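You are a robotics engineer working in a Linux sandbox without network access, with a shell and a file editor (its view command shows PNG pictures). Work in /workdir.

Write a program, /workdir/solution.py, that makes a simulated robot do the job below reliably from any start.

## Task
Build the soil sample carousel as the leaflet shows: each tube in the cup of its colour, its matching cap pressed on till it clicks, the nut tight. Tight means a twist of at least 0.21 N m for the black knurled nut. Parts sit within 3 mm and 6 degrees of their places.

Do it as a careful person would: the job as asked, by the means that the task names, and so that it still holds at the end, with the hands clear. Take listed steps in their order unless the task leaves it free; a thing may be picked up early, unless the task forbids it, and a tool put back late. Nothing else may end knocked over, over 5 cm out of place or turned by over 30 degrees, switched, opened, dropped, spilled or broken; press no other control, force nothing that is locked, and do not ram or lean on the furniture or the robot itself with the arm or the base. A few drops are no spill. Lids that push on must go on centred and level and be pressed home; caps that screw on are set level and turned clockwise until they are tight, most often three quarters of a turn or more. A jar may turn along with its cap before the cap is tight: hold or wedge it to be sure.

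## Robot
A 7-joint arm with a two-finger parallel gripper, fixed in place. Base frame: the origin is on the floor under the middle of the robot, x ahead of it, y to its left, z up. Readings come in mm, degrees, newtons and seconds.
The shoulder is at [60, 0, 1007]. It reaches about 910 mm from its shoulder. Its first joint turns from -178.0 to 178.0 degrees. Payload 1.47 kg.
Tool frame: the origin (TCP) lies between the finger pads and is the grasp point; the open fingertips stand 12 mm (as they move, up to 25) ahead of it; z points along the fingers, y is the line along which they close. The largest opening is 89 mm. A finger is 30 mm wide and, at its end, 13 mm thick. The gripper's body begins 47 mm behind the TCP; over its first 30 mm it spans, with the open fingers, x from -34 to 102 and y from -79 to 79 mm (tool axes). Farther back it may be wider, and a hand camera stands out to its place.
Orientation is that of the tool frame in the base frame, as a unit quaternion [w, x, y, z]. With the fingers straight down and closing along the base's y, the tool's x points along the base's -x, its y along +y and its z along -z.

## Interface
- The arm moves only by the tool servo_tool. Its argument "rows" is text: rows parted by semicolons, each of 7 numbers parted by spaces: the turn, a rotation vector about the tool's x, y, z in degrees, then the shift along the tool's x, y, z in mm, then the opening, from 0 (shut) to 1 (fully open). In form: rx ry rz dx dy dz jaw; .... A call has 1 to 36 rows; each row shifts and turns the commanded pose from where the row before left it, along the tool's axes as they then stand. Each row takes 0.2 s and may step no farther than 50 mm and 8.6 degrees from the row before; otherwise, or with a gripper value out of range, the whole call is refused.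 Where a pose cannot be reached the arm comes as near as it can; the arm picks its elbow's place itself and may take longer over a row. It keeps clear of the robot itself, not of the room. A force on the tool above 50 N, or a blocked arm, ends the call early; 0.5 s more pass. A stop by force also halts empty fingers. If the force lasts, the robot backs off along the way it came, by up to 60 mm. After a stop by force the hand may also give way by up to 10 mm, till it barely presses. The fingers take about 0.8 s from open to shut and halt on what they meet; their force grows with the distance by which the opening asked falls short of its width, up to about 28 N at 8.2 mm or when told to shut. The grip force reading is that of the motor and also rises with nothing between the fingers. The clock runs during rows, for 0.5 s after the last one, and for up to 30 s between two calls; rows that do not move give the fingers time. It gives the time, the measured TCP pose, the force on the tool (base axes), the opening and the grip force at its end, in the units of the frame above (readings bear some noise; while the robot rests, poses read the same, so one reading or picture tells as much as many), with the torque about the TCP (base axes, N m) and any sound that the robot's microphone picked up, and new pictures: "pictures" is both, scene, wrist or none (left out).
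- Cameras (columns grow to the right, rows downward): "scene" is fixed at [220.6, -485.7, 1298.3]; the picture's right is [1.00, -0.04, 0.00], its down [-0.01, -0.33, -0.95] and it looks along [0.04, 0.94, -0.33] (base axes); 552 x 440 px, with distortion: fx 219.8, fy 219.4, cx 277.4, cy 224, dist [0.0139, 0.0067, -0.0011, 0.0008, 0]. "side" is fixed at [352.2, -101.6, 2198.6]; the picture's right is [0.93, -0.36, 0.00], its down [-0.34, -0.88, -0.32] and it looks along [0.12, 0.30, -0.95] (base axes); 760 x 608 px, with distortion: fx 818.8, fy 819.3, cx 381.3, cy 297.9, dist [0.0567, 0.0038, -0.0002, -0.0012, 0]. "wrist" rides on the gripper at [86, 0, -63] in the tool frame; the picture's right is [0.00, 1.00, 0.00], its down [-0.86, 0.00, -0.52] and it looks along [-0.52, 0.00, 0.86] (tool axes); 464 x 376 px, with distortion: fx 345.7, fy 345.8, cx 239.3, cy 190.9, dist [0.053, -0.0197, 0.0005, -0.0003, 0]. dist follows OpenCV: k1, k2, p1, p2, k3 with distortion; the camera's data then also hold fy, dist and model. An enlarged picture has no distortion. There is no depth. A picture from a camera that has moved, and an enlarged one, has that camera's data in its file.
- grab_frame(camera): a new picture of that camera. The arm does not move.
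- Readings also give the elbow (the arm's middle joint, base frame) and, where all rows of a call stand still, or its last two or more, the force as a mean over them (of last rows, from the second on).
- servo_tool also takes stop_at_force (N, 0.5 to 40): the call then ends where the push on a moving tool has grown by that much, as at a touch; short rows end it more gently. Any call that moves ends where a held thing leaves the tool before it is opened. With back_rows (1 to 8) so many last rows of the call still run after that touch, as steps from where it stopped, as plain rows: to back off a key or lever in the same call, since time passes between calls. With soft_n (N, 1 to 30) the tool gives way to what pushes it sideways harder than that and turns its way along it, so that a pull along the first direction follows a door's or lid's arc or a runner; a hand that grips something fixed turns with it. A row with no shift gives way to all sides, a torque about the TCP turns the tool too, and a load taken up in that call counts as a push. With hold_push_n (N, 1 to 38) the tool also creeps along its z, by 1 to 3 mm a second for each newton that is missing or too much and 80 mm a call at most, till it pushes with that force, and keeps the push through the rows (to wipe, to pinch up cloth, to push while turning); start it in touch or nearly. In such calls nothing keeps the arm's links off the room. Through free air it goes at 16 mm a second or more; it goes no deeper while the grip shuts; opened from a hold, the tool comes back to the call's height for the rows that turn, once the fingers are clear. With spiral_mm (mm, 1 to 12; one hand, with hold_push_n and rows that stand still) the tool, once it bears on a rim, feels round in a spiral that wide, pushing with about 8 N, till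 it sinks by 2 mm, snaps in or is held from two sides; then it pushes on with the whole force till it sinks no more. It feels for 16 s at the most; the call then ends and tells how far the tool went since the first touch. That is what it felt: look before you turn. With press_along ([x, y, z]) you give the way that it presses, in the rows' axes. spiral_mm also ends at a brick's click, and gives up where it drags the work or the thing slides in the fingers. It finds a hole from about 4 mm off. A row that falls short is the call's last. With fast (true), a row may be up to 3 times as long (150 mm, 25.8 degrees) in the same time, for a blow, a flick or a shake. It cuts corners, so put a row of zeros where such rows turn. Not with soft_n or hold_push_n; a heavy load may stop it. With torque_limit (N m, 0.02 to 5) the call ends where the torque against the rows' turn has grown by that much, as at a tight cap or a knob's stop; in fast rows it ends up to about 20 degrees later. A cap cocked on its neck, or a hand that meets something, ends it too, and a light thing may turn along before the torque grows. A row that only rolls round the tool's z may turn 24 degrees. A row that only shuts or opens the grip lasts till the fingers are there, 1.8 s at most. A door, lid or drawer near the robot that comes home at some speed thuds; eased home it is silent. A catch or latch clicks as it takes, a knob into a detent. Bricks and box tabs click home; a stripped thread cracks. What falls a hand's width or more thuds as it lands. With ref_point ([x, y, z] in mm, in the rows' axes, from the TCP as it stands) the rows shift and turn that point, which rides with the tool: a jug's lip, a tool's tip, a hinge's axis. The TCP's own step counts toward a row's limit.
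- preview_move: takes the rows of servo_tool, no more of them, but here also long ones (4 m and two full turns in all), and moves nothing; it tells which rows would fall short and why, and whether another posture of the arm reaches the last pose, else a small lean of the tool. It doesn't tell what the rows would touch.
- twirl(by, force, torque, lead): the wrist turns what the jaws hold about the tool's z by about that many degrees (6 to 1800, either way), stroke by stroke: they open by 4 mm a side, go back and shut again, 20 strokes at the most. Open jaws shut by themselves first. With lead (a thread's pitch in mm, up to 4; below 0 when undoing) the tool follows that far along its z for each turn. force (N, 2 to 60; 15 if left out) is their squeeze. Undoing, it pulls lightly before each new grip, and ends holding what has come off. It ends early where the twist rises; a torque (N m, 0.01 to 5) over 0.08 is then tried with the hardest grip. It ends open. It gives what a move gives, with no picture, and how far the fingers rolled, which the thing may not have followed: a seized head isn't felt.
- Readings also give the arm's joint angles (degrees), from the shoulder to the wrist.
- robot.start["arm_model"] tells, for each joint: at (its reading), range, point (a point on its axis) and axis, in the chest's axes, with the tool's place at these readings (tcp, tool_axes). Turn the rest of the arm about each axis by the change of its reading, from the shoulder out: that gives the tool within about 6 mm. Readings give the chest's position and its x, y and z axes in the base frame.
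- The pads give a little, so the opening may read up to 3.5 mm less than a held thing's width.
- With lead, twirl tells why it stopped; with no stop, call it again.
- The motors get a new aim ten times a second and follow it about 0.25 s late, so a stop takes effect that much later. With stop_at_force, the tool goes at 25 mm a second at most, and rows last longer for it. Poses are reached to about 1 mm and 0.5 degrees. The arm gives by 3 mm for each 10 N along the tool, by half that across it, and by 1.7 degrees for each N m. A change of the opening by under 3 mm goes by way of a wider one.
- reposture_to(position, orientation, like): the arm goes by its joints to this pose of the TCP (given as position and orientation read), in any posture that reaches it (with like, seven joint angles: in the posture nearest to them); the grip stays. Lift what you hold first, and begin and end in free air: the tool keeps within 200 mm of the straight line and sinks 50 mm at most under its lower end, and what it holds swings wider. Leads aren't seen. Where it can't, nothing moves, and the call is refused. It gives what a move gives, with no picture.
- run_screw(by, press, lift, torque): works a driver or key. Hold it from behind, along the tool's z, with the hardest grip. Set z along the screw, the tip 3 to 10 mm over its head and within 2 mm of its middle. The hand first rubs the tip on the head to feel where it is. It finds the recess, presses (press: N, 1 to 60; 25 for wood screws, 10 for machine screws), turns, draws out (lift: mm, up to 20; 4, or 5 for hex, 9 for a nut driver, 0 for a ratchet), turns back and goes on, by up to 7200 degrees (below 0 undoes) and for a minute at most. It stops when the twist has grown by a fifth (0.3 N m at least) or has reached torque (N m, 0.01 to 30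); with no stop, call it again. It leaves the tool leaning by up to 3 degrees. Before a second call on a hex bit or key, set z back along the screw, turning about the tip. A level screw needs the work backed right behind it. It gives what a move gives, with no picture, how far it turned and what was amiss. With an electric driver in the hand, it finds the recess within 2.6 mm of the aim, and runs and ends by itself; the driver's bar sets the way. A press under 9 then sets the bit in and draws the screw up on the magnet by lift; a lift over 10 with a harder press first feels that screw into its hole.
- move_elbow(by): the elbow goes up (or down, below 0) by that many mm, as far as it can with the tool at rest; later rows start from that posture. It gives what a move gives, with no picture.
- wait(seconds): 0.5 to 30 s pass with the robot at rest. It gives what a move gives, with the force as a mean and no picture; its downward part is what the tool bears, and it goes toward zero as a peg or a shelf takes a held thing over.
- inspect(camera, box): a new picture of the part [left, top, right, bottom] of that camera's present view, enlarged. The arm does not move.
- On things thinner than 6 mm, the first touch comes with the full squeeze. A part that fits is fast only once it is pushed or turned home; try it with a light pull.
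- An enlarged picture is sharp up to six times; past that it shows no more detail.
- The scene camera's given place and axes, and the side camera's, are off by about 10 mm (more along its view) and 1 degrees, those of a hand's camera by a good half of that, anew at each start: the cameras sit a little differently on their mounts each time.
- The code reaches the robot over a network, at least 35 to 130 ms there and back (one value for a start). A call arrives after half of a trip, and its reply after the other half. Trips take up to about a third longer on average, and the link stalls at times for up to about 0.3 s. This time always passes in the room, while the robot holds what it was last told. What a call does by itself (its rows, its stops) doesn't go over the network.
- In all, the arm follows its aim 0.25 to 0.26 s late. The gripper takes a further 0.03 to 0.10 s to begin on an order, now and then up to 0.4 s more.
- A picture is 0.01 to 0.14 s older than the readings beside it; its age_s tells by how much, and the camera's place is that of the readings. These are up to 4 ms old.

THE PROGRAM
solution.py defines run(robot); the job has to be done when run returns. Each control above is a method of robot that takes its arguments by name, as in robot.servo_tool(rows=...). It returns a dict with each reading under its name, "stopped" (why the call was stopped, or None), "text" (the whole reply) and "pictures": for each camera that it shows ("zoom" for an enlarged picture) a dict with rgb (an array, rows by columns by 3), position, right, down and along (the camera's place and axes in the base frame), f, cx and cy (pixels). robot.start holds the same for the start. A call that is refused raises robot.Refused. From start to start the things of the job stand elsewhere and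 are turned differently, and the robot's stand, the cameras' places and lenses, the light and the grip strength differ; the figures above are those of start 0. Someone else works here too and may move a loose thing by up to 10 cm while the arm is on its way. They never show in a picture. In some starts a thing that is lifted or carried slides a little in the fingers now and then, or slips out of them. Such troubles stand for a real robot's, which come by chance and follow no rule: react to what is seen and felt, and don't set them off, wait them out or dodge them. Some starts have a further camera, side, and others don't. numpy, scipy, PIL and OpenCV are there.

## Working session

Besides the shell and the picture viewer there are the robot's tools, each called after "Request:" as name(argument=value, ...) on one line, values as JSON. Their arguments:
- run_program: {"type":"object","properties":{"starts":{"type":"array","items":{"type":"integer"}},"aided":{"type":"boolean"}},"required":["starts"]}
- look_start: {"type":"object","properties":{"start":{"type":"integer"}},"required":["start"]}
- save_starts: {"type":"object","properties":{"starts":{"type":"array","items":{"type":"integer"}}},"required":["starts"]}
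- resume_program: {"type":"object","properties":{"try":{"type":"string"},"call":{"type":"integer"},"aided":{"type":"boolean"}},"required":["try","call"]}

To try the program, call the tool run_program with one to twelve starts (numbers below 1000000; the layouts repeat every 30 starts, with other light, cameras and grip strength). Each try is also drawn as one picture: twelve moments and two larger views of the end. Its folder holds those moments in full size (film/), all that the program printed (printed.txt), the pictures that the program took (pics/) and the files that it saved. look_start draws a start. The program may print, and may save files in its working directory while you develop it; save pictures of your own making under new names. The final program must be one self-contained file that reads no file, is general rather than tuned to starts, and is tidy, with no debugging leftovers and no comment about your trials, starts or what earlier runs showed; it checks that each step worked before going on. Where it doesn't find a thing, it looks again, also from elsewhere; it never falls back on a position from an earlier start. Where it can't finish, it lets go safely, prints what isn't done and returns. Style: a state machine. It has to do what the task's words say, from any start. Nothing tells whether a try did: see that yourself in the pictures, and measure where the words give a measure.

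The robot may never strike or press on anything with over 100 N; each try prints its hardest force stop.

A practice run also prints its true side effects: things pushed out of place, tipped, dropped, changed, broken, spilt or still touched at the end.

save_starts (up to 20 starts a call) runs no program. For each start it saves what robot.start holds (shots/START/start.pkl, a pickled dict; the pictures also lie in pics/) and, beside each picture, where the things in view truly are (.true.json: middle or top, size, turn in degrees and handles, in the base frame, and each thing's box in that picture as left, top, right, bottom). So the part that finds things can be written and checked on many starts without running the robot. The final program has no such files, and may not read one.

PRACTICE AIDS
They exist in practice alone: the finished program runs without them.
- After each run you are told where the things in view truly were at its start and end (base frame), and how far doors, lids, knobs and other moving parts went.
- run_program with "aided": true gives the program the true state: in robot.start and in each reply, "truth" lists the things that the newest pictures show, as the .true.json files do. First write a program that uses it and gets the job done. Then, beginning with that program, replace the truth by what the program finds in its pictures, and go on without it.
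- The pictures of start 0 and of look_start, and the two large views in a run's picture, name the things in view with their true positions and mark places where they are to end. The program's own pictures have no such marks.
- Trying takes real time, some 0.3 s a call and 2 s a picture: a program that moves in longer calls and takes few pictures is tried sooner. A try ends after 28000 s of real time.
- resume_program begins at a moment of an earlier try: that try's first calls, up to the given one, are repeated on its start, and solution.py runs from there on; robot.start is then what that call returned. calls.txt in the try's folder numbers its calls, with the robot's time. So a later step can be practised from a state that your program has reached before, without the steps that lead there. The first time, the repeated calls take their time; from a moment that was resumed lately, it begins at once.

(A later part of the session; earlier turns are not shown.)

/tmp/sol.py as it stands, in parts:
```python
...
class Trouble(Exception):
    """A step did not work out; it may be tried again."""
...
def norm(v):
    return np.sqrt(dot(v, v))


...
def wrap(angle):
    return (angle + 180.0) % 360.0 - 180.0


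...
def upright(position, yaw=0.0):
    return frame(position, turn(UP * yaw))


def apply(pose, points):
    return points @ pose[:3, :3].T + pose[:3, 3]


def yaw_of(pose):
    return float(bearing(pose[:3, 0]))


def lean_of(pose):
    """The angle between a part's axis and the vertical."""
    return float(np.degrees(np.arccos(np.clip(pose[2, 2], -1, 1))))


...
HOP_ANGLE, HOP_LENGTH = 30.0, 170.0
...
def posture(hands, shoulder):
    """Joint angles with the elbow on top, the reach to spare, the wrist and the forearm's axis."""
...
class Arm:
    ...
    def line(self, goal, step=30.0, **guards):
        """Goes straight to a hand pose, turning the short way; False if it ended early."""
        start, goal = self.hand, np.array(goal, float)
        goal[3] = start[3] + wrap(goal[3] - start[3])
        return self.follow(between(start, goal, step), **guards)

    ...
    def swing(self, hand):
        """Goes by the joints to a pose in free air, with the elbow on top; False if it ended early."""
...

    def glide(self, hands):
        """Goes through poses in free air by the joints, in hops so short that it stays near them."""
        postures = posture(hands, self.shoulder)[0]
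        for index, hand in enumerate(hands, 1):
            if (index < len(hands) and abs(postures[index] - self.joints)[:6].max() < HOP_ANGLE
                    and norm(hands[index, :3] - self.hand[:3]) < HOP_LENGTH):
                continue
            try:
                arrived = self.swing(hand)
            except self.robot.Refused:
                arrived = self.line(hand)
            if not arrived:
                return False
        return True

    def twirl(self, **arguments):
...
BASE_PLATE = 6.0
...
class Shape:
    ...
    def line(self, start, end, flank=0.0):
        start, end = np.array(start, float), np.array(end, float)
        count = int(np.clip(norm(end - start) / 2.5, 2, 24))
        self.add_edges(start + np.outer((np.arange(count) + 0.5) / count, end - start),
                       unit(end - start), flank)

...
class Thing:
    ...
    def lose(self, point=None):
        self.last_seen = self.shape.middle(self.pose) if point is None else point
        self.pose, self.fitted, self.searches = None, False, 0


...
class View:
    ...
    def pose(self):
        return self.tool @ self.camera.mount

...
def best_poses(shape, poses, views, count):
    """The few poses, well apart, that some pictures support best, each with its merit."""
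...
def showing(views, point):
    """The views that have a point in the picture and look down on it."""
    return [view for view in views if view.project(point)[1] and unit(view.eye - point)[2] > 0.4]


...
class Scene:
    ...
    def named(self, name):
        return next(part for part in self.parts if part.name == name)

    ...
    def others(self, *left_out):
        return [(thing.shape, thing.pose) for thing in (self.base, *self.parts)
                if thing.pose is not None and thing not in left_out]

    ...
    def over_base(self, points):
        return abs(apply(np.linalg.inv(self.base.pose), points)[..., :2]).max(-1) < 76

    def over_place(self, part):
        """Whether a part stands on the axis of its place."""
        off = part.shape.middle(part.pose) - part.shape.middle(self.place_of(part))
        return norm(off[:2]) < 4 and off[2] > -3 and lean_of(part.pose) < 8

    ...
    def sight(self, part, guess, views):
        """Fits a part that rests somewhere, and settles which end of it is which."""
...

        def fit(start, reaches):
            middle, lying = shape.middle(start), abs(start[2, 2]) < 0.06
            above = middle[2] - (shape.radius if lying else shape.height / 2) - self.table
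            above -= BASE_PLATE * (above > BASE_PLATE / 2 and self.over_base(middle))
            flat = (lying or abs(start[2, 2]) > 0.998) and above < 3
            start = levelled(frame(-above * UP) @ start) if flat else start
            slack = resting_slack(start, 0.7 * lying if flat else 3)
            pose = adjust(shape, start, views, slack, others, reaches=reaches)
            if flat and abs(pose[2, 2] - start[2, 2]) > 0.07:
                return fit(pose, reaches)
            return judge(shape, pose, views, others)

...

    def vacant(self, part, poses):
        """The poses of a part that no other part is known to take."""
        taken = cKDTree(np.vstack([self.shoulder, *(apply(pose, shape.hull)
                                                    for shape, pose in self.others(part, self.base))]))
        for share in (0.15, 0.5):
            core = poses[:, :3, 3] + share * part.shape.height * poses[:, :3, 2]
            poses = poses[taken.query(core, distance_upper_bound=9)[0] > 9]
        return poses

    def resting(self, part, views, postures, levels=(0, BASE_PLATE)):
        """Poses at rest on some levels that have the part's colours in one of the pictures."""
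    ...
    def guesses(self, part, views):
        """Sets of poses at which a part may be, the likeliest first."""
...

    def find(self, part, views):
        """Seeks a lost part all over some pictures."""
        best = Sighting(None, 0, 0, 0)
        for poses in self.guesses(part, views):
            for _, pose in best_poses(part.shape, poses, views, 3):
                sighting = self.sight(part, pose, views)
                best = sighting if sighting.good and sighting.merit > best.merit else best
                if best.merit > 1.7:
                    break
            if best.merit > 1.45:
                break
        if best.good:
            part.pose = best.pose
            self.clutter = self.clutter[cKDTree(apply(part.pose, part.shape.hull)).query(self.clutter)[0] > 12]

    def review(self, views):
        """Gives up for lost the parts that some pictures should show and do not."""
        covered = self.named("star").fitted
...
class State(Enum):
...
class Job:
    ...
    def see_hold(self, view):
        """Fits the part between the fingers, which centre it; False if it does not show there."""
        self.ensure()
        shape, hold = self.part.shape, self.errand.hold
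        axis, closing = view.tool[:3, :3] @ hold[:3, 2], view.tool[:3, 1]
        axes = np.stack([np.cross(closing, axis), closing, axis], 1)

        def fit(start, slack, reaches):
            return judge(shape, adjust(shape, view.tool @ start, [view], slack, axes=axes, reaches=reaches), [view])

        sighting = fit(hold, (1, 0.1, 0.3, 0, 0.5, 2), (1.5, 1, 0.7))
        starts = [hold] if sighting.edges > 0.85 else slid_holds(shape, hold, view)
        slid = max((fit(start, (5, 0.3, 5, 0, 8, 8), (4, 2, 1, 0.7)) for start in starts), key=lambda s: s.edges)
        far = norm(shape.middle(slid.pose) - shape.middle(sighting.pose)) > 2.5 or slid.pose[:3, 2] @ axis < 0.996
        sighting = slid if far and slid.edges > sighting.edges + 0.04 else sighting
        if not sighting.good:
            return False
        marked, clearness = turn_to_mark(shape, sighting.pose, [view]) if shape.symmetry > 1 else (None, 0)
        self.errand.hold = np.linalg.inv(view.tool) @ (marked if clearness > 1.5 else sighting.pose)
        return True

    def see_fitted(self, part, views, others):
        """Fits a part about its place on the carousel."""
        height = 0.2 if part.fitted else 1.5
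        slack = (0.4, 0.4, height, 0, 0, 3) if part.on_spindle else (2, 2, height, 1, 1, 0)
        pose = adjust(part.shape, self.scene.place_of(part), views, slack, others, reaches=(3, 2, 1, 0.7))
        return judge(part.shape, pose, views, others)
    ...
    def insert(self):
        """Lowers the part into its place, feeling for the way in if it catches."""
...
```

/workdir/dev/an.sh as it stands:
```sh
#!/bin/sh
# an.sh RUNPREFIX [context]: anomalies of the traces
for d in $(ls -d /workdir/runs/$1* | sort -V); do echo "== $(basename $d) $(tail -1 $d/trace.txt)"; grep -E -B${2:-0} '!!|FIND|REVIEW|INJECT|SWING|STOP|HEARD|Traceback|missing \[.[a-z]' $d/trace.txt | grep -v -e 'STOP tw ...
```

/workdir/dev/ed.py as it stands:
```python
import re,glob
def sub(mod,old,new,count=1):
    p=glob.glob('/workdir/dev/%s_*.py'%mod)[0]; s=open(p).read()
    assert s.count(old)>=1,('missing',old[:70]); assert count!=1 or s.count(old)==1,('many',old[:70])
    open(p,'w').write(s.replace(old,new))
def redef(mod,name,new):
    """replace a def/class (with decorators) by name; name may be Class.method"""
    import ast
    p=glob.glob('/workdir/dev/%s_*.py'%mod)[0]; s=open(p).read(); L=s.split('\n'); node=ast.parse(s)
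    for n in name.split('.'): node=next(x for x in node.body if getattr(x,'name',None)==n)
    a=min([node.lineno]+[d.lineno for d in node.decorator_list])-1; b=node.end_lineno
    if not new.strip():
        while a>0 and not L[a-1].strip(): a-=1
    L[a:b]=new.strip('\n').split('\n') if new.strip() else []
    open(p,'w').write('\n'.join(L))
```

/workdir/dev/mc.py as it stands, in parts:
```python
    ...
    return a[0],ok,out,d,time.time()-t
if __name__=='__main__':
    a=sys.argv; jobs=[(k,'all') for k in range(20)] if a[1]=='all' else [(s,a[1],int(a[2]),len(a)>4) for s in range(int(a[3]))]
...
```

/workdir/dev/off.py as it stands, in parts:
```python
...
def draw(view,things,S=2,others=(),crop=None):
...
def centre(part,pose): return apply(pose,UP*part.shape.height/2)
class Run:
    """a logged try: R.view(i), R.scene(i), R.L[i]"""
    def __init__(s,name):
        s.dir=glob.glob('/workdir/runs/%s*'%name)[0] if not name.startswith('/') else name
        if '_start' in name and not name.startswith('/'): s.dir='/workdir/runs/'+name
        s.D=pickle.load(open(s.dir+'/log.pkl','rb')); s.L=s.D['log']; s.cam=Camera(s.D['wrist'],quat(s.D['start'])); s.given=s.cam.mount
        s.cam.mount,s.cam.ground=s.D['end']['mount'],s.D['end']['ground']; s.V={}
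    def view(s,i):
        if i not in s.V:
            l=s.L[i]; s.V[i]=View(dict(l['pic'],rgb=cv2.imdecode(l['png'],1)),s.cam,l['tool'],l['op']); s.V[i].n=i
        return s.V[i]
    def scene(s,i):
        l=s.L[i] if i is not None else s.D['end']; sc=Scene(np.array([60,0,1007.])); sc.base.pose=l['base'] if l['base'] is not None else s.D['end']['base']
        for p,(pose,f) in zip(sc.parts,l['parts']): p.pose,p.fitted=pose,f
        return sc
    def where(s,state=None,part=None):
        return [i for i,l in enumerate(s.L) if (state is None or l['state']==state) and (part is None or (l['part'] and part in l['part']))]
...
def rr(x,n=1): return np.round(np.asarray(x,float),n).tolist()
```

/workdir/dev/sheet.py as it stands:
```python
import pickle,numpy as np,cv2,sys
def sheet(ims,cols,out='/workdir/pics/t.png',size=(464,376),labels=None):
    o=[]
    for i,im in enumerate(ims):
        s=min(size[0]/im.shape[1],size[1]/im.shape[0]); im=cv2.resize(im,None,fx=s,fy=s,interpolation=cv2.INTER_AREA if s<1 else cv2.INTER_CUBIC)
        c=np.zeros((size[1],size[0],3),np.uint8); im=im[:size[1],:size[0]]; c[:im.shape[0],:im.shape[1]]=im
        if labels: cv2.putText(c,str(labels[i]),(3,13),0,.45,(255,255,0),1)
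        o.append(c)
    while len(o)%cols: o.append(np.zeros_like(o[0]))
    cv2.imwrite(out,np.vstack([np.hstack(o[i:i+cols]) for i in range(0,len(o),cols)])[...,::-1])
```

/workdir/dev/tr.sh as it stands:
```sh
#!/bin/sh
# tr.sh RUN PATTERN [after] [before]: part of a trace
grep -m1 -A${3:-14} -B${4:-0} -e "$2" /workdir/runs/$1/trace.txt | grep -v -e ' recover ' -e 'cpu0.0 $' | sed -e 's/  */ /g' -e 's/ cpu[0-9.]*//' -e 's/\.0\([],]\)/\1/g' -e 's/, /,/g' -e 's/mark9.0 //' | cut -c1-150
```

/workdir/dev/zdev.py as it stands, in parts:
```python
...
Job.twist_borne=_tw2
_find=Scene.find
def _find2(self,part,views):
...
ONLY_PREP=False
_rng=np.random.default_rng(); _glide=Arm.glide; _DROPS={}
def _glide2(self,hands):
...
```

Request:
run_program(starts=[31,34,37,40,43,45], aided=true)

```text
start 31: the program ran to its end; ended at 686 s after 466 calls; force stops 0; side effects: none; picture: runs/018_start31/film.png
truly, at the start (base frame, mm): brass collar middle [442.0, 269.0, 744.0], turned 173.0 degrees; white cup plate middle [229.0, 636.0, 762.0], turned -80.0 degrees; grey guide plate middle [583.0, 295.0, 761.0], turned 134.0 degrees; orange star keeper middle [607.0, 47.0, 750.0], turned 19.0 degrees; red sample tube middle [216.0, 457.0, 777.0], turned 53.0 degrees; yellow sample tube middle [477.0, 415.0, 777.0], turned -152.0 degrees; green sample tube middle [238.0, 388.0, 777.0], turned -179.0 degrees; blue sample tube middle [324.0, 279.0, 777.0], turned -9.0 degrees; purple sample tube middle [316.0, 475.0, 777.0], turned 52.0 degrees; red tube cap middle [391.0, 234.0, 747.0], turned -94.0 degrees; yellow tube cap middle [449.0, 160.0, 747.0], turned -8.0 degrees; green tube cap middle [519.0, 117.0, 747.0], turned -100.0 degrees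; blue tube cap middle [381.0, 521.0, 747.0], turned -158.0 degrees; purple tube cap middle [240.0, 295.0, 747.0], turned -88.0 degrees; black knurled nut middle [662.0, 144.0, 750.0], turned 111.0 degrees
truly, at the end (base frame, mm): brass collar middle [442.0, 269.0, 744.0], turned 173.0 degrees; white cup plate middle [229.0, 636.0, 762.0], turned -80.0 degrees; grey guide plate middle [583.0, 295.0, 761.0], turned 134.0 degrees; orange star keeper middle [607.0, 47.0, 750.0], turned 19.0 degrees; red sample tube middle [216.0, 457.0, 777.0], turned 53.0 degrees; yellow sample tube middle [477.0, 415.0, 777.0], turned -152.0 degrees; green sample tube middle [-41.0, 611.0, 777.0], turned -6.0 degrees; blue sample tube middle [324.0, 279.0, 777.0], turned -9.0 degrees; purple sample tube middle [316.0, 475.0, 777.0], turned 52.0 degrees; red tube cap middle [376.0, 204.0, 747.0], turned -107.0 degrees; yellow tube cap middle [592.0, -60.0, 747.0], turned -2.0 degrees; green tube cap middle [519.0, 117.0, 747.0], turned -100.0 degrees; blue tube cap middle [381.0, 521.0, 747.0], turned -158.0 degrees; purple tube cap middle [240.0, 295.0, 747.0], turned -88.0 degrees; black knurled nut middle [657.0, 161.0, 750.0], turned 117.0 degrees
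giving up: prepared
Not done: collar, cup plate, guide plate, yellow tube, green tube, blue tube, purple tube, red tube, yellow cap, green cap, blue cap, purple cap, red cap, star, nut

start 34: the program ran to its end; ended at 797 s after 543 calls; force stops 0; side effects: none; picture: runs/018_start34/film.png
truly, at the start (base frame, mm): brass collar middle [632.0, 77.0, 744.0], turned 159.0 degrees; white cup plate middle [402.0, 618.0, 762.0], turned 124.0 degrees; grey guide plate middle [639.0, 378.0, 761.0], turned 98.0 degrees; orange star keeper middle [686.0, 171.0, 750.0], turned -40.0 degrees; red sample tube middle [14.0, 648.0, 777.0], turned 1.0 degrees; yellow sample tube middle [359.0, 478.0, 777.0], turned -76.0 degrees; green sample tube middle [104.0, 685.0, 777.0], turned -64.0 degrees; blue sample tube middle [228.0, 595.0, 777.0], turned 22.0 degrees; purple sample tube middle [327.0, 785.0, 777.0], turned 81.0 degrees; red tube cap middle [345.0, 339.0, 747.0], turned -130.0 degrees; yellow tube cap middle [558.0, 225.0, 747.0], turned -44.0 degrees; green tube cap middle [789.0, 230.0, 747.0], turned -155.0 degrees; blue tube cap middle [256.0, 531.0, 747.0], turned -56.0 degrees; purple tube cap middle [432.0, 300.0, 747.0], turned 24.0 degrees; black knurled nut middle [468.0, 222.0, 750.0], turned -44.0 degrees
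truly, at the end (base frame, mm): brass collar middle [632.0, 77.0, 744.0], turned 159.0 degrees; white cup plate middle [402.0, 618.0, 762.0], turned 124.0 degrees; grey guide plate middle [639.0, 378.0, 761.0], turned 98.0 degrees; orange star keeper middle [686.0, 171.0, 750.0], turned -40.0 degrees; red sample tube middle [14.0, 648.0, 777.0], turned 1.0 degrees; yellow sample tube middle [359.0, 478.0, 777.0], turned -76.0 degrees; green sample tube middle [576.0, 156.0, 777.0], turned 31.0 degrees; blue sample tube middle [228.0, 595.0, 777.0], turned 22.0 degrees; purple sample tube middle [327.0, 785.0, 777.0], turned 81.0 degrees; red tube cap middle [303.0, 333.0, 747.0], turned 158.0 degrees; yellow tube cap middle [679.0, 13.0, 747.0], turned 14.0 degrees; green tube cap middle [789.0, 230.0, 747.0], turned -155.0 degrees; blue tube cap middle [256.0, 531.0, 747.0], turned -56.0 degrees; purple tube cap middle [432.0, 300.0, 747.0], turned 24.0 degrees; black knurled nut middle [480.0, 233.0, 750.0], turned -24.0 degrees
giving up: prepared
Not done: collar, cup plate, guide plate, yellow tube, green tube, blue tube, purple tube, red tube, yellow cap, green cap, blue cap, purple cap, red cap, star, nut

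start 37: the program ran to its end; ended at 732 s after 502 calls; force stops 0; side effects: none; picture: runs/018_start37/film.png
truly, at the start (base frame, mm): brass collar middle [492.0, 252.0, 744.0], turned -105.0 degrees; white cup plate middle [338.0, 608.0, 762.0], turned -109.0 degrees; grey guide plate middle [597.0, 309.0, 761.0], turned 138.0 degrees; orange star keeper middle [653.0, 115.0, 750.0], turned 31.0 degrees; red sample tube middle [182.0, 690.0, 777.0], turned -22.0 degrees; yellow sample tube middle [356.0, 254.0, 777.0], turned -69.0 degrees; green sample tube middle [205.0, 544.0, 777.0], turned -18.0 degrees; blue sample tube middle [323.0, 313.0, 777.0], turned 111.0 degrees; purple sample tube middle [306.0, 415.0, 777.0], turned 57.0 degrees; red tube cap middle [572.0, 437.0, 747.0], turned -115.0 degrees; yellow tube cap middle [422.0, 231.0, 747.0], turned 133.0 degrees; green tube cap middle [760.0, 245.0, 747.0], turned 153.0 degrees; blue tube cap middle [448.0, 294.0, 747.0], turned 61.0 degrees; purple tube cap middle [465.0, 156.0, 747.0], turned 96.0 degrees; black knurled nut middle [517.0, 120.0, 750.0], turned 32.0 degrees
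truly, at the end (base frame, mm): brass collar middle [492.0, 252.0, 744.0], turned -105.0 degrees; white cup plate middle [338.0, 608.0, 762.0], turned -109.0 degrees; grey guide plate middle [669.0, 276.0, 761.0], turned 138.0 degrees; orange star keeper middle [653.0, 115.0, 750.0], turned 31.0 degrees; red sample tube middle [182.0, 690.0, 777.0], turned -22.0 degrees; yellow sample tube middle [356.0, 254.0, 777.0], turned -69.0 degrees; green sample tube middle [15.0, 628.0, 777.0], turned -177.0 degrees; blue sample tube middle [323.0, 313.0, 777.0], turned 111.0 degrees; purple sample tube middle [306.0, 415.0, 777.0], turned 57.0 degrees; red tube cap middle [288.0, 492.0, 747.0], turned -105.0 degrees; yellow tube cap middle [688.0, -4.0, 747.0], turned 12.0 degrees; green tube cap middle [760.0, 245.0, 747.0], turned 153.0 degrees; blue tube cap middle [425.0, 219.0, 747.0], turned -98.0 degrees; purple tube cap middle [465.0, 156.0, 747.0], turned 96.0 degrees; black knurled nut middle [537.0, 114.0, 750.0], turned -5.0 degrees
giving up: prepared
Not done: collar, cup plate, guide plate, yellow tube, green tube, blue tube, purple tube, red tube, yellow cap, green cap, blue cap, purple cap, red cap, star, nut

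start 40: the program ran to its end; ended at 750 s after 532 calls; force stops 0; side effects: none; picture: runs/018_start40/film.png
truly, at the start (base frame, mm): brass collar middle [408.0, 321.0, 744.0], turned -154.0 degrees; white cup plate middle [345.0, 642.0, 762.0], turned 170.0 degrees; grey guide plate middle [630.0, 289.0, 761.0], turned -125.0 degrees; orange star keeper middle [781.0, 79.0, 750.0], turned -48.0 degrees; red sample tube middle [110.0, 622.0, 777.0], turned -142.0 degrees; yellow sample tube middle [200.0, 460.0, 777.0], turned -139.0 degrees; green sample tube middle [134.0, 526.0, 777.0], turned -107.0 degrees; blue sample tube middle [488.0, 529.0, 777.0], turned -153.0 degrees; purple sample tube middle [404.0, 473.0, 777.0], turned -23.0 degrees; red tube cap middle [492.0, 241.0, 747.0], turned -59.0 degrees; yellow tube cap middle [527.0, 182.0, 747.0], turned -97.0 degrees; green tube cap middle [675.0, 112.0, 747.0], turned -71.0 degrees; blue tube cap middle [328.0, 316.0, 747.0], turned 54.0 degrees; purple tube cap middle [465.0, 584.0, 747.0], turned -134.0 degrees; black knurled nut middle [697.0, 184.0, 750.0], turned 108.0 degrees
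truly, at the end (base frame, mm): brass collar middle [408.0, 321.0, 744.0], turned -154.0 degrees; white cup plate middle [345.0, 642.0, 762.0], turned 170.0 degrees; grey guide plate middle [630.0, 289.0, 761.0], turned -125.0 degrees; orange star keeper middle [781.0, 79.0, 750.0], turned -48.0 degrees; red sample tube middle [110.0, 622.0, 777.0], turned -142.0 degrees; yellow sample tube middle [200.0, 460.0, 777.0], turned -139.0 degrees; green sample tube middle [47.0, 667.0, 777.0], turned 95.0 degrees; blue sample tube middle [488.0, 529.0, 777.0], turned -153.0 degrees; purple sample tube middle [404.0, 473.0, 777.0], turned -23.0 degrees; red tube cap middle [503.0, 221.0, 747.0], turned -134.0 degrees; yellow tube cap middle [592.0, 164.0, 747.0], turned -110.0 degrees; green tube cap middle [675.0, 112.0, 747.0], turned -71.0 degrees; blue tube cap middle [328.0, 316.0, 747.0], turned 54.0 degrees; purple tube cap middle [465.0, 584.0, 747.0], turned -134.0 degrees; black knurled nut middle [681.0, 25.0, 750.0], turned 132.0 degrees
grasp: the fingers did not close on the yellow cap
giving up: prepared
Not done: collar, cup plate, guide plate, yellow tube, green tube, blue tube, purple tube, red tube, yellow cap, green cap, blue cap, purple cap, red cap, star, nut

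start 43: the program ran to its end; ended at 787 s after 570 calls; force stops 0; side effects: none; picture: runs/018_start43/film.png
truly, at the start (base frame, mm): brass collar middle [648.0, -122.0, 744.0], turned -21.0 degrees; white cup plate middle [616.0, 168.0, 762.0], turned 28.0 degrees; grey guide plate middle [602.0, -312.0, 761.0], turned -87.0 degrees; orange star keeper middle [456.0, -452.0, 750.0], turned 87.0 degrees; red sample tube middle [480.0, 144.0, 777.0], turned -156.0 degrees; yellow sample tube middle [595.0, -242.0, 758.0], turned -171.0 degrees; green sample tube middle [542.0, 40.0, 777.0], turned -3.0 degrees; blue sample tube middle [441.0, -253.0, 777.0], turned 25.0 degrees; purple sample tube middle [608.0, 26.0, 777.0], turned -24.0 degrees; red tube cap middle [449.0, -19.0, 747.0], turned -110.0 degrees; yellow tube cap middle [501.0, -354.0, 747.0], turned 83.0 degrees; green tube cap middle [404.0, -183.0, 747.0], turned -33.0 degrees; blue tube cap middle [408.0, -115.0, 747.0], turned 106.0 degrees; purple tube cap middle [421.0, -324.0, 747.0], turned 129.0 degrees; black knurled nut middle [667.0, -194.0, 750.0], turned -146.0 degrees
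truly, at the end (base frame, mm): brass collar middle [648.0, -122.0, 744.0], turned -21.0 degrees; white cup plate middle [617.0, 169.0, 762.0], turned 27.0 degrees; grey guide plate middle [602.0, -312.0, 761.0], turned -87.0 degrees; orange star keeper middle [456.0, -452.0, 750.0], turned 87.0 degrees; red sample tube middle [480.0, 144.0, 777.0], turned -156.0 degrees; yellow sample tube middle [673.0, -195.0, 777.0], turned -143.0 degrees; green sample tube middle [600.0, 301.0, 777.0], turned 45.0 degrees; blue sample tube middle [441.0, -253.0, 777.0], turned 25.0 degrees; purple sample tube middle [631.0, 12.0, 777.0], turned -63.0 degrees; red tube cap middle [504.0, 252.0, 747.0], turned 7.0 degrees; yellow tube cap middle [400.0, -548.0, 747.0], turned -60.0 degrees; green tube cap middle [404.0, -183.0, 747.0], turned -33.0 degrees; blue tube cap middle [408.0, -115.0, 747.0], turned 106.0 degrees; purple tube cap middle [421.0, -324.0, 747.0], turned 129.0 degrees; black knurled nut middle [623.0, 73.0, 756.0], turned -64.0 degrees; carousel leaflet middle [845.0, -207.0, 873.0], turned -102.0 degrees
set_down: the nut slipped out of the fingers
approach: the nut is not where it was
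set_down: the green tube slipped out of the fingers
the purple tube is no longer where it was
grasp: the nut slipped out of the fingers
giving up: prepared
Not done: collar, cup plate, guide plate, yellow tube, green tube, blue tube, purple tube, red tube, yellow cap, green cap, blue cap, purple cap, red cap, star, nut

start 45: the program ran to its end; ended at 1285 s after 869 calls; force stops 0; side effects: none; picture: runs/018_start45/film.png
truly, at the start (base frame, mm): brass collar middle [305.0, 492.0, 744.0], turned -140.0 degrees; white cup plate middle [360.0, 591.0, 762.0], turned 120.0 degrees; grey guide plate middle [658.0, 304.0, 761.0], turned -45.0 degrees; orange star keeper middle [721.0, 99.0, 750.0], turned -169.0 degrees; red sample tube middle [97.0, 639.0, 777.0], turned -9.0 degrees; yellow sample tube middle [420.0, 391.0, 783.0], turned -85.0 degrees; green sample tube middle [188.0, 727.0, 777.0], turned -41.0 degrees; blue sample tube middle [452.0, 288.0, 753.0], turned -46.0 degrees; purple sample tube middle [255.0, 372.0, 777.0], turned -36.0 degrees; red tube cap middle [400.0, 302.0, 747.0], turned -105.0 degrees; yellow tube cap middle [555.0, 177.0, 747.0], turned 129.0 degrees; green tube cap middle [842.0, 300.0, 747.0], turned -90.0 degrees; blue tube cap middle [328.0, 319.0, 747.0], turned 8.0 degrees; purple tube cap middle [423.0, 482.0, 747.0], turned -102.0 degrees; black knurled nut middle [475.0, 242.0, 750.0], turned -122.0 degrees
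truly, at the end (base frame, mm): brass collar middle [305.0, 492.0, 744.0], turned -140.0 degrees; white cup plate middle [360.0, 591.0, 762.0], turned 120.0 degrees; grey guide plate middle [658.0, 304.0, 761.0], turned -45.0 degrees; orange star keeper middle [721.0, 99.0, 750.0], turned -169.0 degrees; red sample tube middle [97.0, 639.0, 777.0], turned -9.0 degrees; yellow sample tube middle [536.0, 165.0, 777.0], turned -25.0 degrees; green sample tube middle [375.0, 470.0, 777.0], turned 65.0 degrees; blue sample tube middle [457.0, 260.0, 777.0], turned -15.0 degrees; purple sample tube middle [255.0, 372.0, 777.0], turned -36.0 degrees; red tube cap middle [681.0, -19.0, 747.0], turned -142.0 degrees; yellow tube cap middle [650.0, 53.0, 747.0], turned -32.0 degrees; green tube cap middle [842.0, 300.0, 747.0], turned -90.0 degrees; blue tube cap middle [328.0, 319.0, 747.0], turned 8.0 degrees; purple tube cap middle [233.0, 604.0, 747.0], turned 115.0 degrees; black knurled nut middle [598.0, 100.0, 750.0], turned 177.0 degrees
the collar is no longer where it was
approach: the yellow cap is not where it was
set_down: the green tube slipped out of the fingers
grasp: the fingers did not close on the purple cap
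approach: the yellow cap is not where it was
giving up: prepared
Not done: collar, cup plate, guide plate, yellow tube, green tube, blue tube, purple tube, red tube, yellow cap, green cap, blue cap, purple cap, red cap, star, nut
```

```bash
cd /workdir && sh dev/an.sh 018 0 150 | grep -v -e 'GiveUp' | awk '!(/FIND/ && split($0,a,/[\[\],()]+/) && 0)' | sed -e 's/\.0\([],]\)/\1/g' -e 's/, /,/g' | head -120; for s in 31 43; do grep choose runs/018_start$s/trace.txt | grep pick | sed -e 's/  */ /g' -e 's/\.0\([],]\)/\1/g' -e 's/, /,/g' -e 's/ cpu[0-9.]*//' | cut -d' ' -f2,6- ; done
```

```text
== 018_start31 real 728 cpu 91
 SWING True [440,143,860,250,-62] by [18,-7,-5,-1,-19,-21,27] left [13,-0,-13,0,0,-0,-0]
 INJECT scrambled yellow cap 180
 INJECT cannot scramble nut
 INJECT cannot scramble collar
 SWING True [118,527,933,288,-25] by [-15,1,10,-8,-24,24,54] left [-14,0,14,-0,-0,0,0]
 INJECT scrambled green tube 180
 INJECT scrambled red cap 90
 SWING True [271,413,981,329,-16] by [-28,4,7,-4,11,7,-14] left [-18,-0,18,0,0,0,-0]
 SWING True [235,437,981,332,-12] by [-25,-1,18,1,5,1,-6] left [-22,0,21,-0,0,0,-0]
 SWING True [200,461,981,336,-8] by [-28,-2,21,2,5,0,-6] left [-25,0,25,0,-1,-0,1]
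 FIND green tube ([-41,612,777],0) truth ([-41,611,777],0)
 SWING True [463,176,863,250,-25] by [-13,-1,8,2,30,5,-31] left [-12,0,12,-0,1,0,-1]
 SWING True [464,179,863,250,-17] by [-13,-1,12,3,17,-2,-16] left [-14,0,14,-0,1,0,-1]
== 018_start34 real 826 cpu 115
 INJECT scrambled yellow cap 180
 INJECT scrambled nut 180
 INJECT cannot scramble collar
 INJECT scrambled green tube 180
 INJECT scrambled red cap 90
 FIND nut ([502,191,756],91) truth ([501,185,755],90)
== 018_start37 real 757 cpu 93
 INJECT scrambled yellow cap 180
 INJECT scrambled nut 180
 INJECT cannot scramble collar
 INJECT cannot scramble green tube
 INJECT scrambled red cap 90
 FIND green tube ([16,628,777],0) truth None
== 018_start40 real 756 cpu 98
 199 c151 v41 grasp yellow cap op 41.5 f0 !! Trouble('the fingers did not close on the yellow cap')
 FIND yellow cap ([553,100,747],0) truth ([552,100,747],0)
 INJECT scrambled yellow cap 180
 INJECT scrambled nut 180
 INJECT cannot scramble collar
 SWING True [326,354,904,210,-3] by [-25,-7,2,15,23,-26,-62] left [-14,-0,14,-0,1,0,-0]
 INJECT cannot scramble green tube
 INJECT scrambled red cap 90
 FIND green tube ([48,667,777],0) truth None
 FIND nut ([686,26,756],88) truth ([686,26,756],90)
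== 018_start43 real 795 cpu 106
 SWING True [440,-267,1053,57,20] by [18,-3,-11,3,-4,-5,12] left [15,-0,-15,0,-0,-0,0]
 SWING True [521,42,1053,272,14] by [-26,-2,9,2,17,-3,-8] left [-18,0,18,-0,1,0,-0]
 SWING True [521,66,1053,277,20] by [-24,-1,18,0,6,-1,-3] left [-21,-0,20,0,0,-0,-0]
 INJECT scrambled yellow cap 180
 HEARD thud
 STOP reposture_to the held thing left the tool; the commanded pose is now the measured one [600.6,-5.2,892] [-2,10,2,122,1,34,-
 SWING False [578,55,891,164,-25] by [-9,6,2,-12,28,13,-51] left [-9,6,2,-12,28,13,-51]
 255 c198 v45 set_down nut !! Trouble('the nut slipped out of the fingers')
 SWING True [523,-81,963,219,0] by [29,-11,-4,14,-15,-10,113] left [16,-0,-16,0,0,-0,-0]
 SWING True [532,-126,963,240,-21] by [30,-2,-16,-0,-24,2,46] left [22,0,-22,0,1,0,-1]
 FIND nut ([637,-31,750],0) truth ([636,-31,750],0)
 338 c259 v51 approach nut !! Trouble('the nut is not where it was')
 FIND nut ([681,19,757],86) truth ([682,19,756],90)
 INJECT scrambled nut 180
 INJECT cannot scramble collar
 STOP servo_tool the held thing left the tool; the commanded pose is now the measured one [556.4,29.7,919.2] [-2,27,-0,88,12,89,25
 414 c310 v58 set_down green tube !! Trouble('the green tube slipped out of the fingers')
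 FIND green tube ([609,60,752],91) truth ([609,61,753],90)
 INJECT cannot scramble green tube
 INJECT scrambled red cap 90
 SWING True [535,35,992,108,-28] by [22,4,-7,-2,-9,7,13] left [14,-0,-14,0,-0,0,0]
 SWING True [552,-53,992,103,-17] by [29,-2,-14,4,-12,3,16] left [21,0,-21,-0,0,0,-0]
 REVIEW lost purple tube [608,26,778] truth [631,12,777]
 FIND purple tube ([631,11,778],0) truth ([631,12,777],0)
 757 c545 v80 grasp nut op 0.1 f23 !! Trouble('the nut slipped out of the fingers')
 FIND nut ([625,75,756],180) truth ([623,73,756],90)
== 018_start45 real 1167 cpu 180
 FIND collar ([556,179,744],0) truth ([305,492,744],0)
 REVIEW lost collar [556,179,744] truth [305,492,744]
 FIND collar None truth ([305,492,744],0)
 391 c302 v77 approach yellow cap !! Trouble('the yellow cap is not where it was')
 FIND yellow cap ([625,173,756],89) truth ([624,173,756],90)
 INJECT scrambled yellow cap 180
 INJECT scrambled nut 180
 INJECT cannot scramble collar
 SWING True [486,253,904,239,-31] by [-26,8,4,-11,12,26,-43] left [-14,-0,13,-0,1,0,-1]
 INJECT cannot scramble green tube
 INJECT scrambled red cap 90
 SWING True [395,256,861,313,0] by [-24,6,7,-8,-1,1,1] left [-16,0,16,0,-0,-0,0]
 SWING True [333,321,861,325,0] by [-28,0,16,0,-0,-0,-0] left [-22,-0,22,0,-0,-0,0]
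 SWING True [301,353,861,331,0] by [-28,-1,22,2,-0,-0,0] left [-26,-0,25,0,-0,-0,0]
 HEARD thud
 778 c543 v101 set_down green tube !! Trouble('the green tube slipped out of the fingers')
 FIND green tube ([201,577,754],86) truth ([201,577,756],86)
 FIND nut ([610,54,756],90) truth ([610,54,756],90)
 997 c680 v117 grasp purple cap op 41.6 f0 !! Trouble('the fingers did not close on the purple cap')
 FIND purple cap ([463,517,747],0) truth ([463,517,747],0)
1146 c781 v126 approach yellow cap !! Trouble('the yellow cap is not where it was')
 FIND yellow cap ([635,61,756],90) truth ([635,61,756],90)
152 yellow cap pick [457,161,770,180,20] m13.5 spot [448,164] slant -82 h250
219 yellow cap pick [454,180,771,250,20] m13.3 spot [456,180] slant -172 h250
255 nut pick [665,136,771,110,20] m13.5 spot [688,124] slant -82 h150
294 green tube pick [252,390,813,190,27] m13.5 spot [-16,628] slant -90 h0
339 green tube pick [-49,628,771,360,20] m13.5 spot [-40,612] slant -180 h190
377 red cap pick [395,227,770,120,20] m9.3 spot [376,204] slant -82 h270
415 green tube pick [-54,612,814,0,27] m13.5 spot [-16,628] slant 90 h0
455 red cap pick [376,187,771,90,20] m10.9 spot [376,204] slant 8 h270
496 nut pick [675,131,771,-30,20] m11.5 spot [656,164] slant 8 h290
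529 green tube pick [-49,628,771,0,20] m13.5 spot [-40,612] slant 0 h190
600 yellow cap pick [464,180,772,170,20] m13.5 spot [464,180] slant 98 h250
642 yellow cap pick [470,196,773,-110,20] m13.5 spot [440,148] slant 8 h260
652 yellow cap pick [468,192,772,-111,20] m13.5 spot [592,-60] slant 8 h280
138 yellow cap pick [508,-354,771,180,20] m13.5 spot [400,-548] slant -82 h200
201 yellow cap pick [416,-542,772,200,20] m13.3 spot [400,-548] slant -172 h200
232 nut pick [670,-187,771,240,20] m13.5 spot [504,236] slant -82 h100
282 nut pick [645,-31,771,180,20] m10.0 spot [688,20] slant -82 h260
320 nut pick [690,33,773,260,20] m9.4 spot [600,300] slant -172 h120
330 nut pick [689,11,771,89,27] m7.9 spot [688,44] slant -172 h280
356 nut pick [684,34,773,259,27] m8.3 spot [688,44] slant -172 h280
392 green tube pick [553,33,814,150,27] m13.5 spot [528,292] slant -90 h110
436 red cap pick [458,-21,771,170,27] m6.1 spot [504,236] slant -82 h120
472 yellow tube pick [594,-273,782,91,10] m6.9 spot [672,-196] slant 0 h80
513 red cap pick [496,251,772,-60,20] m12.6 spot [504,252] slant 8 h110
555 yellow cap pick [394,-552,773,30,20] m13.5 spot [400,-548] slant 98 h200
600 yellow cap pick [416,-542,774,-160,20] m13.3 spot [400,-548] slant 8 h200
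636 green tube pick [620,73,772,-108,10] m9.0 skew spot [584,324] slant 90 h140
675 green tube pick [609,303,772,140,20] m13.5 spot [600,300] slant 0 h120
703 nut pick [689,54,773,260,20] m13.5 spot [472,332] slant 98 h110
739 nut pick [690,52,771,250,20] m13.3 spot [712,12] slant 98 h90
775 nut pick [625,84,777,270,20] m13.4 spot [712,12] slant 98 h90
```

```bash
cd /workdir && sh dev/tr.sh 018_start45 "FIND collar" 22 1; echo; sh dev/tr.sh 018_start43 "pick \[620" 40 0
```

```text
 152 c140 v32 calibrate base [501.92,402.94,739.89] -45.12 mount [88.21,2.2,-68.66]
 FIND collar ([556,179,744],0) truth ([305,492,744],0)
 152 c140 v40 take_stock missing [] clutter 3090
 152 c140 v40 choose yellow cap pick [560,184,771,230,20] m5.4 spot [640,172] slant -82 h260
 sight e1.00 c0.98 n61 moved [-0.2,-0.2,0] lean 0 err [-0.5,0.3,0] 0
 191 c146 v40 approach yellow cap 
 201 c150 v41 grasp yellow cap op 31.5 f28
 hold ok=True e1.00 c0.92 d[-0.38,0.01,0.15] rot[-0,0.3,-0] err [-0.4,0,-0.7] tilt 82
 217 c161 v41 set_down yellow cap 
 217 c161 v42 choose yellow cap pick [643,192,771,80,-42] m6.1 spot [640,172] slant 172 h100
 sight e0.79 c0.62 n100 moved [-6.2,-15.8,0.8] lean 93 err [11.9,-2.8,-0.2] 0
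 REVIEW lost collar [556,179,744] truth [305,492,744]
 245 c172 v42 approach yellow cap 
 FIND collar None truth ([305,492,744],0)
 265 c190 v43 search collar 
 359 c287 v46 survey nut 
 359 c287 v76 take_stock nut missing [] clutter 652
 359 c287 v76 choose yellow cap pick [634,154,772,82,20] m12.3 spot [624,156] slant -172 h260
 sight e0.58 c0.93 n67 moved [-7.3,5.4,12.4] lean 93 err [1.8,-11.3,12.2] 0
 380 c295 v76 approach yellow cap 
 380 c295 v77 choose yellow cap pick [630,178,785,255,20] m13.5 spot [632,172] slant -172 h250
 sight e0.32 c0.38 n113 moved [0.4,-0.4,-0.7] lean 91 err [1.3,-11.4,11.8] 0

 636 c460 v71 choose green tube pick [620,73,772,-108,10] m9.0 skew spot [584,324] slant 90 h140
 sight e0.96 c0.99 n172 moved [0.2,0.5,1.1] lean 90 err [0.1,0,0.7] 0
 651 c470 v71 approach green tube 
 660 c474 v72 grasp green tube op 25.1 f28
 hold ok=True e0.91 c0.71 d[-0.28,-0.01,-0.86] rot[-0.1,0.1,0] err [0.9,-1.1,1.2] tilt 90
 675 c484 v72 set_down green tube 
 675 c484 v73 choose green tube pick [609,303,772,140,20] m13.5 spot [600,300] slant 0 h120
 sight e0.93 c0.99 n175 moved [-0,0.7,-0.3] lean 90 err [0.9,-1.2,0.3] 0
 679 c489 v73 approach green tube 
 688 c493 v74 grasp green tube op 25.3 f28
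 hold ok=True e0.98 c0.83 d[-0.15,0,-0.35] rot[0,-0.2,-0] err [-0.5,0.6,1.8] tilt 0
 703 c504 v74 set_down green tube 
 703 c504 v75 choose nut pick [689,54,773,260,20] m13.5 spot [472,332] slant 98 h110
 sight e0.83 c0.93 n104 moved [-0.2,-1.3,-1.6] lean 180 err [-0.5,-0.9,0.3] 0
 REVIEW lost purple tube [608,26,778] truth [631,12,777]
 717 c515 v75 approach nut 
 FIND purple tube ([631,11,778],0) truth ([631,12,777],0)
 739 c535 v76 search purple tube 
 739 c535 v79 choose nut pick [690,52,771,250,20] m13.3 spot [712,12] slant 98 h90
 sight e0.83 c0.91 n104 moved [-0.3,0.3,0] lean 180 err [-0.8,-0.6,0.3] 0
 748 c541 v79 approach nut 
 757 c545 v80 grasp nut op 0.1 f23 !! Trouble('the nut slipped out of the fingers')
 FIND nut ([625,75,756],180) truth ([623,73,756],90)
 775 c564 v80 search nut 
 775 c564 v83 choose nut pick [625,84,777,270,20] m13.4 spot [712,12] slant 98 h90
 sight e0.74 c0.81 n82 moved [2.7,2,-21] lean 2 err [4.3,4.3,-0.5] 0
 784 c569 v83 approach nut 
 784 c569 v84 choose collar !! GiveUp('prepared')
real 795 106
```

```bash
cd /workdir/dev; export OMP_NUM_THREADS=1 OPENBLAS_NUM_THREADS=1; cat > /tmp/p.py <<'E'
import sys; sys.path.insert(0,'/workdir/dev')
from off import *
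R=Run('018_start43'); last=None
for i,l in enumerate(R.L):
    t=l['truth'].get('purple tube')
    if t and t['centre']!=last: last=t['centre']; print(i,l['state'],l['part'],last)
    if t: seen=i
print([i for i,l in enumerate(R.L) if 'purple tube' in l['truth'] and i>50])
R=Run('018_start45'); n=R.where('calibrate')[0]; V=[R.view(i) for i in range(n)]; sc=R.scene(40); p=sc.named('collar'); 
s=sc.sight(p,p.pose,V); print('false',s.edges,s.colour,s.count)
s=sc.sight(p,upright((305,492,740)),V); print('true',s.edges,s.colour,s.count,rr(s.pose[:3,3]))
ims=[draw(v,[(p.shape,s.pose)],3,crop=3) for v in showing(V,s.pose[:3,3])]; sheet([i for i in ims if i.shape[0]<500][:8],4,size=(200,200))
E
python3 /tmp/p.py
```

```text
0 survey None [608.0, 26.0, 777.0]
58 search green tube [609.0, 25.0, 777.0]
72 set_down green tube [631.0, 12.0, 777.0]
[51, 52, 53, 54, 55, 56, 57, 58, 59, 60, 61, 62, 63, 64, 65, 66, 67, 68, 69, 70, 71, 72, 73, 74, 75, 76, 77, 78, 79, 80, 81, 82, 83]
false 0.7105263157894737 1.0 38
true 0.8456299659477866 0.7452005266987666 881 [304.8, 491.6, 739.9]
```

View /workdir/pics/t.png

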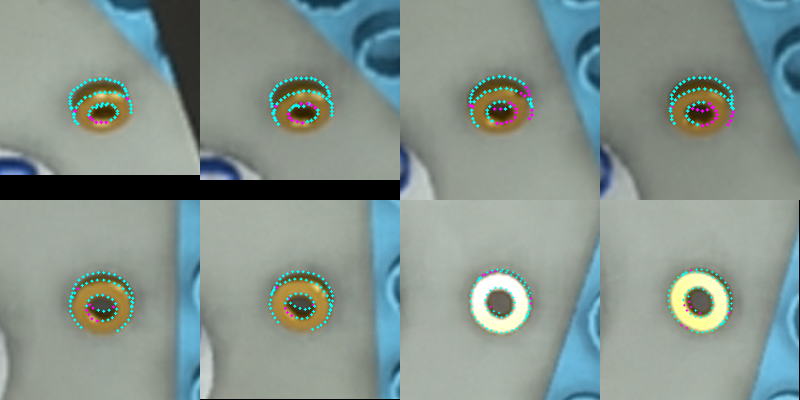

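```bash
cd /workdir && cat > /tmp/e6.py <<'E'
import sys; sys.path.insert(0,'/workdir/dev')
from ed import *
redef('e','Scene.vacant','''    def vacant(self, part, poses):
        """The poses of a part that no other part is known to take."""
        taken = cKDTree(np.vstack([self.shoulder, *(
            apply(pose, np.vstack([shape.hull, shape.hull * [0.4, 0.4, 1]]))
            for shape, pose in self.others(part, self.base))]))
        for share in (0.15, 0.5):
            core = poses[:, :3, 3] + share * part.shape.height * poses[:, :3, 2]
            poses = poses[taken.query(core, distance_upper_bound=9)[0] > 9]
        return poses
''')
sub('e','''        def fit(start, reaches):
            middle, lying = shape.middle(start), abs(start[2, 2]) < 0.06
            above = middle[2] - (shape.radius if lying else shape.height / 2) - self.table
            above -= BASE_PLATE * (above > BASE_PLATE / 2 and self.over_base(middle))
            flat = (lying or abs(start[2, 2]) > 0.998) and above < 3
''','''        def fit(start, reaches):
            above, lying = self.above_ground(shape, start), abs(start[2, 2]) < 0.06
            flat = (lying or abs(start[2, 2]) > 0.998) and above < 3
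''')
sub('e','''    def over_place(self, part):''','''    def above_ground(self, shape, pose):
        """How far a part's lowest point is above the table, or above the base's plate."""
        above = apply(pose, shape.hull)[:, 2].min() - self.table
        return above - BASE_PLATE * (above > BASE_PLATE / 2 and self.over_base(shape.middle(pose)))

    def over_place(self, part):''')
redef('e','Scene.find','''    def find(self, part, views):
        """Seeks a lost part all over some pictures; a pose off the ground needs better support."""
        best, found = 0, None
        for poses in self.guesses(part, views):
            for _, pose in best_poses(part.shape, poses, views, 3):
                sighting = self.sight(part, pose, views)
                merit = sighting.merit - 0.25 * (self.above_ground(part.shape, sighting.pose) > 3)
                if sighting.good and merit > best and len(self.vacant(part, sighting.pose[None])):
                    best, found = merit, sighting.pose
                if best > 1.7:
                    break
            if best > 1.55:
                break
        if found is not None:
            part.pose = found
            self.clutter = self.clutter[cKDTree(apply(found, part.shape.hull)).query(self.clutter)[0] > 12]
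''')
redef('b','Arm.glide','''    def glide(self, hands):
        """Goes through poses in free air by the joints, in hops so short that it stays near them."""
        postures, joints = posture(hands, self.shoulder)[0], self.joints
        for index, hand in enumerate(hands):
            if (index + 1 < len(hands) and abs(postures[index + 1] - joints)[:6].max() < HOP_ANGLE
                    and norm(hands[index + 1, :3] - self.hand[:3]) < HOP_LENGTH):
                continue
            try:
                arrived, joints = self.swing(hand), postures[index]
            except self.robot.Refused:
                arrived = self.line(hand)
            if not arrived:
                return False
        return True
''')
sub('g','''        if not sighting.good:
            part.lose()
            raise Trouble(f"the {part.name} is not where it was")
        part.failed_grasps.pop()
        part.pose = sighting.pose
        self.scene.review([view])
        turned = abs(wrap(yaw_of(before) - yaw_of(part.pose))) * (part.shape.symmetry > 0)
        if (any(other.pose is None and other.searches == 0 for other in self.scene.loose) or turned > 6
                or norm(part.pose[:3, 3] - before[:3, 3]) > 4 or part.pose[:3, 2] @ before[:3, 2] < 0.997):
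            return State.CHOOSE
''','''        turned = abs(wrap(yaw_of(before) - yaw_of(sighting.pose))) * (part.shape.symmetry > 0)
        changed = (turned > 6 or norm(sighting.pose[:3, 3] - before[:3, 3]) > 4
                   or sighting.pose[:3, 2] @ before[:3, 2] < 0.997)
        if not sighting.good or (changed and sighting.edges < 0.8):
            part.lose()
            raise Trouble(f"the {part.name} is not where it was")
        part.failed_grasps.pop()
        part.pose = sighting.pose
        self.scene.review([view])
        if changed or any(other.pose is None and other.searches == 0 for other in self.scene.loose):
            return State.CHOOSE
''')
E
python3 /tmp/e6.py; cat > dev/tref.py <<'E'
"""re-run find on every logged search / compare with truth: tref.py RUNPREFIX..."""
from off import *
import multiprocessing as mp, itertools
def one(name):
    R=Run(name); out=[]; n=0
    for key,g in itertools.groupby(range(len(R.L)),lambda i:(R.L[i]['state'],R.L[i]['part'])):
        g=list(g)
        if key[0]!='search': continue
        sc=R.scene(g[0]); p=sc.named(key[1]); V=[R.view(i) for i in g[-4:]]; T={}
        for i in g[-4:]: T.update(R.L[i]['truth'])
        t=T.get(p.name)
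        if p.pose is not None or not t: continue
        sc.review(V); sc.find(p,V); n+=1
        if p.pose is None: out.append('v%d %s NONE %s %s seen%d'%(g[0],p.name,t['centre'],t['tilt'],len(showing(V,np.array(t['centre'])))))
        elif norm(centre(p,p.pose)-t['centre'])>(6 if p.name=='star' else 3) or (abs(lean_of(p.pose)-t['tilt'])>8 and not(p.name=='collar' and t['tilt']==180)): out.append('v%d %s err%s lean %.0f/%s'%(g[0],p.name,rr(centre(p,p.pose)-t['centre']),lean_of(p.pose),t['tilt']))
    return '%s n%d %s'%(name,n,'; '.join(out))
if __name__=='__main__':
    import os,io,contextlib
    names=[os.path.basename(d) for a in sys.argv[1:] for d in sorted(glob.glob('/workdir/runs/%s*'%a))]
    def q(n):
        with contextlib.redirect_stdout(io.StringIO()): return one(n)
    with mp.Pool(2) as P: print('\n'.join(P.map(q,names,1)))
E
cd dev; export OMP_NUM_THREADS=1 OPENBLAS_NUM_THREADS=1; time python3 tref.py 017 018 2>&1 | cut -c1-330
```

```text
017_start15 n10 
017_start18 n3 v64 cup plate NONE [433.0, 539.0, 765.0] 142 seen4
017_start19 n8 v83 red cap err[4.7, 72.0, -89.7] lean 92/90; v95 red cap err[-51.3, 40.1, -111.8] lean 83/90; v115 yellow tube NONE [487.0, 396.0, 842.0] 0 seen4; v183 yellow tube NONE [487.0, 396.0, 842.0] 0 seen4
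017_start2 n12 v46 purple cap err[1.3, 1.9, -3.9] lean 180/180; v58 collar err[-1.8, 3.1, 0.1] lean 90/90; v84 cup plate NONE [312.0, 636.0, 776.0] 14 seen0; v138 guide plate err[-0.3, -0.6, -3.0] lean 0/3
017_start30 n7 v114 star NONE [528.0, 366.0, 897.0] 2 seen4; v118 yellow tube NONE [523.0, 363.0, 842.0] 0 seen4
017_start31 n3 
017_start34 n5 
017_start37 n3 v44 collar err[-1.0, 436.2, -4.6] lean 0/20; v84 cup plate NONE [-72.0, 709.0, 762.0] 180 seen0
017_start38 n6 v120 nut NONE [917.0, 32.0, 750.0] 0 seen1
017_start40 n1 
017_start42 n6 v49 cup plate err[1.1, 0.3, -3.0] lean 0/3
017_start6 n1 
018_start31 n1 
018_start34 n1 v65 nut err[1.1, 5.5, 0.6] lean 91/90
018_start37 n0 
018_start40 n2 v65 nut err[0.0, 5.8, 0.1] lean 92/90
018_start43 n5 
018_start45 n6 v43 collar NONE [305.0, 492.0, 744.0] 0 seen1
real	2m8.316s
user	3m51.363s
sys	0m1.403s
```

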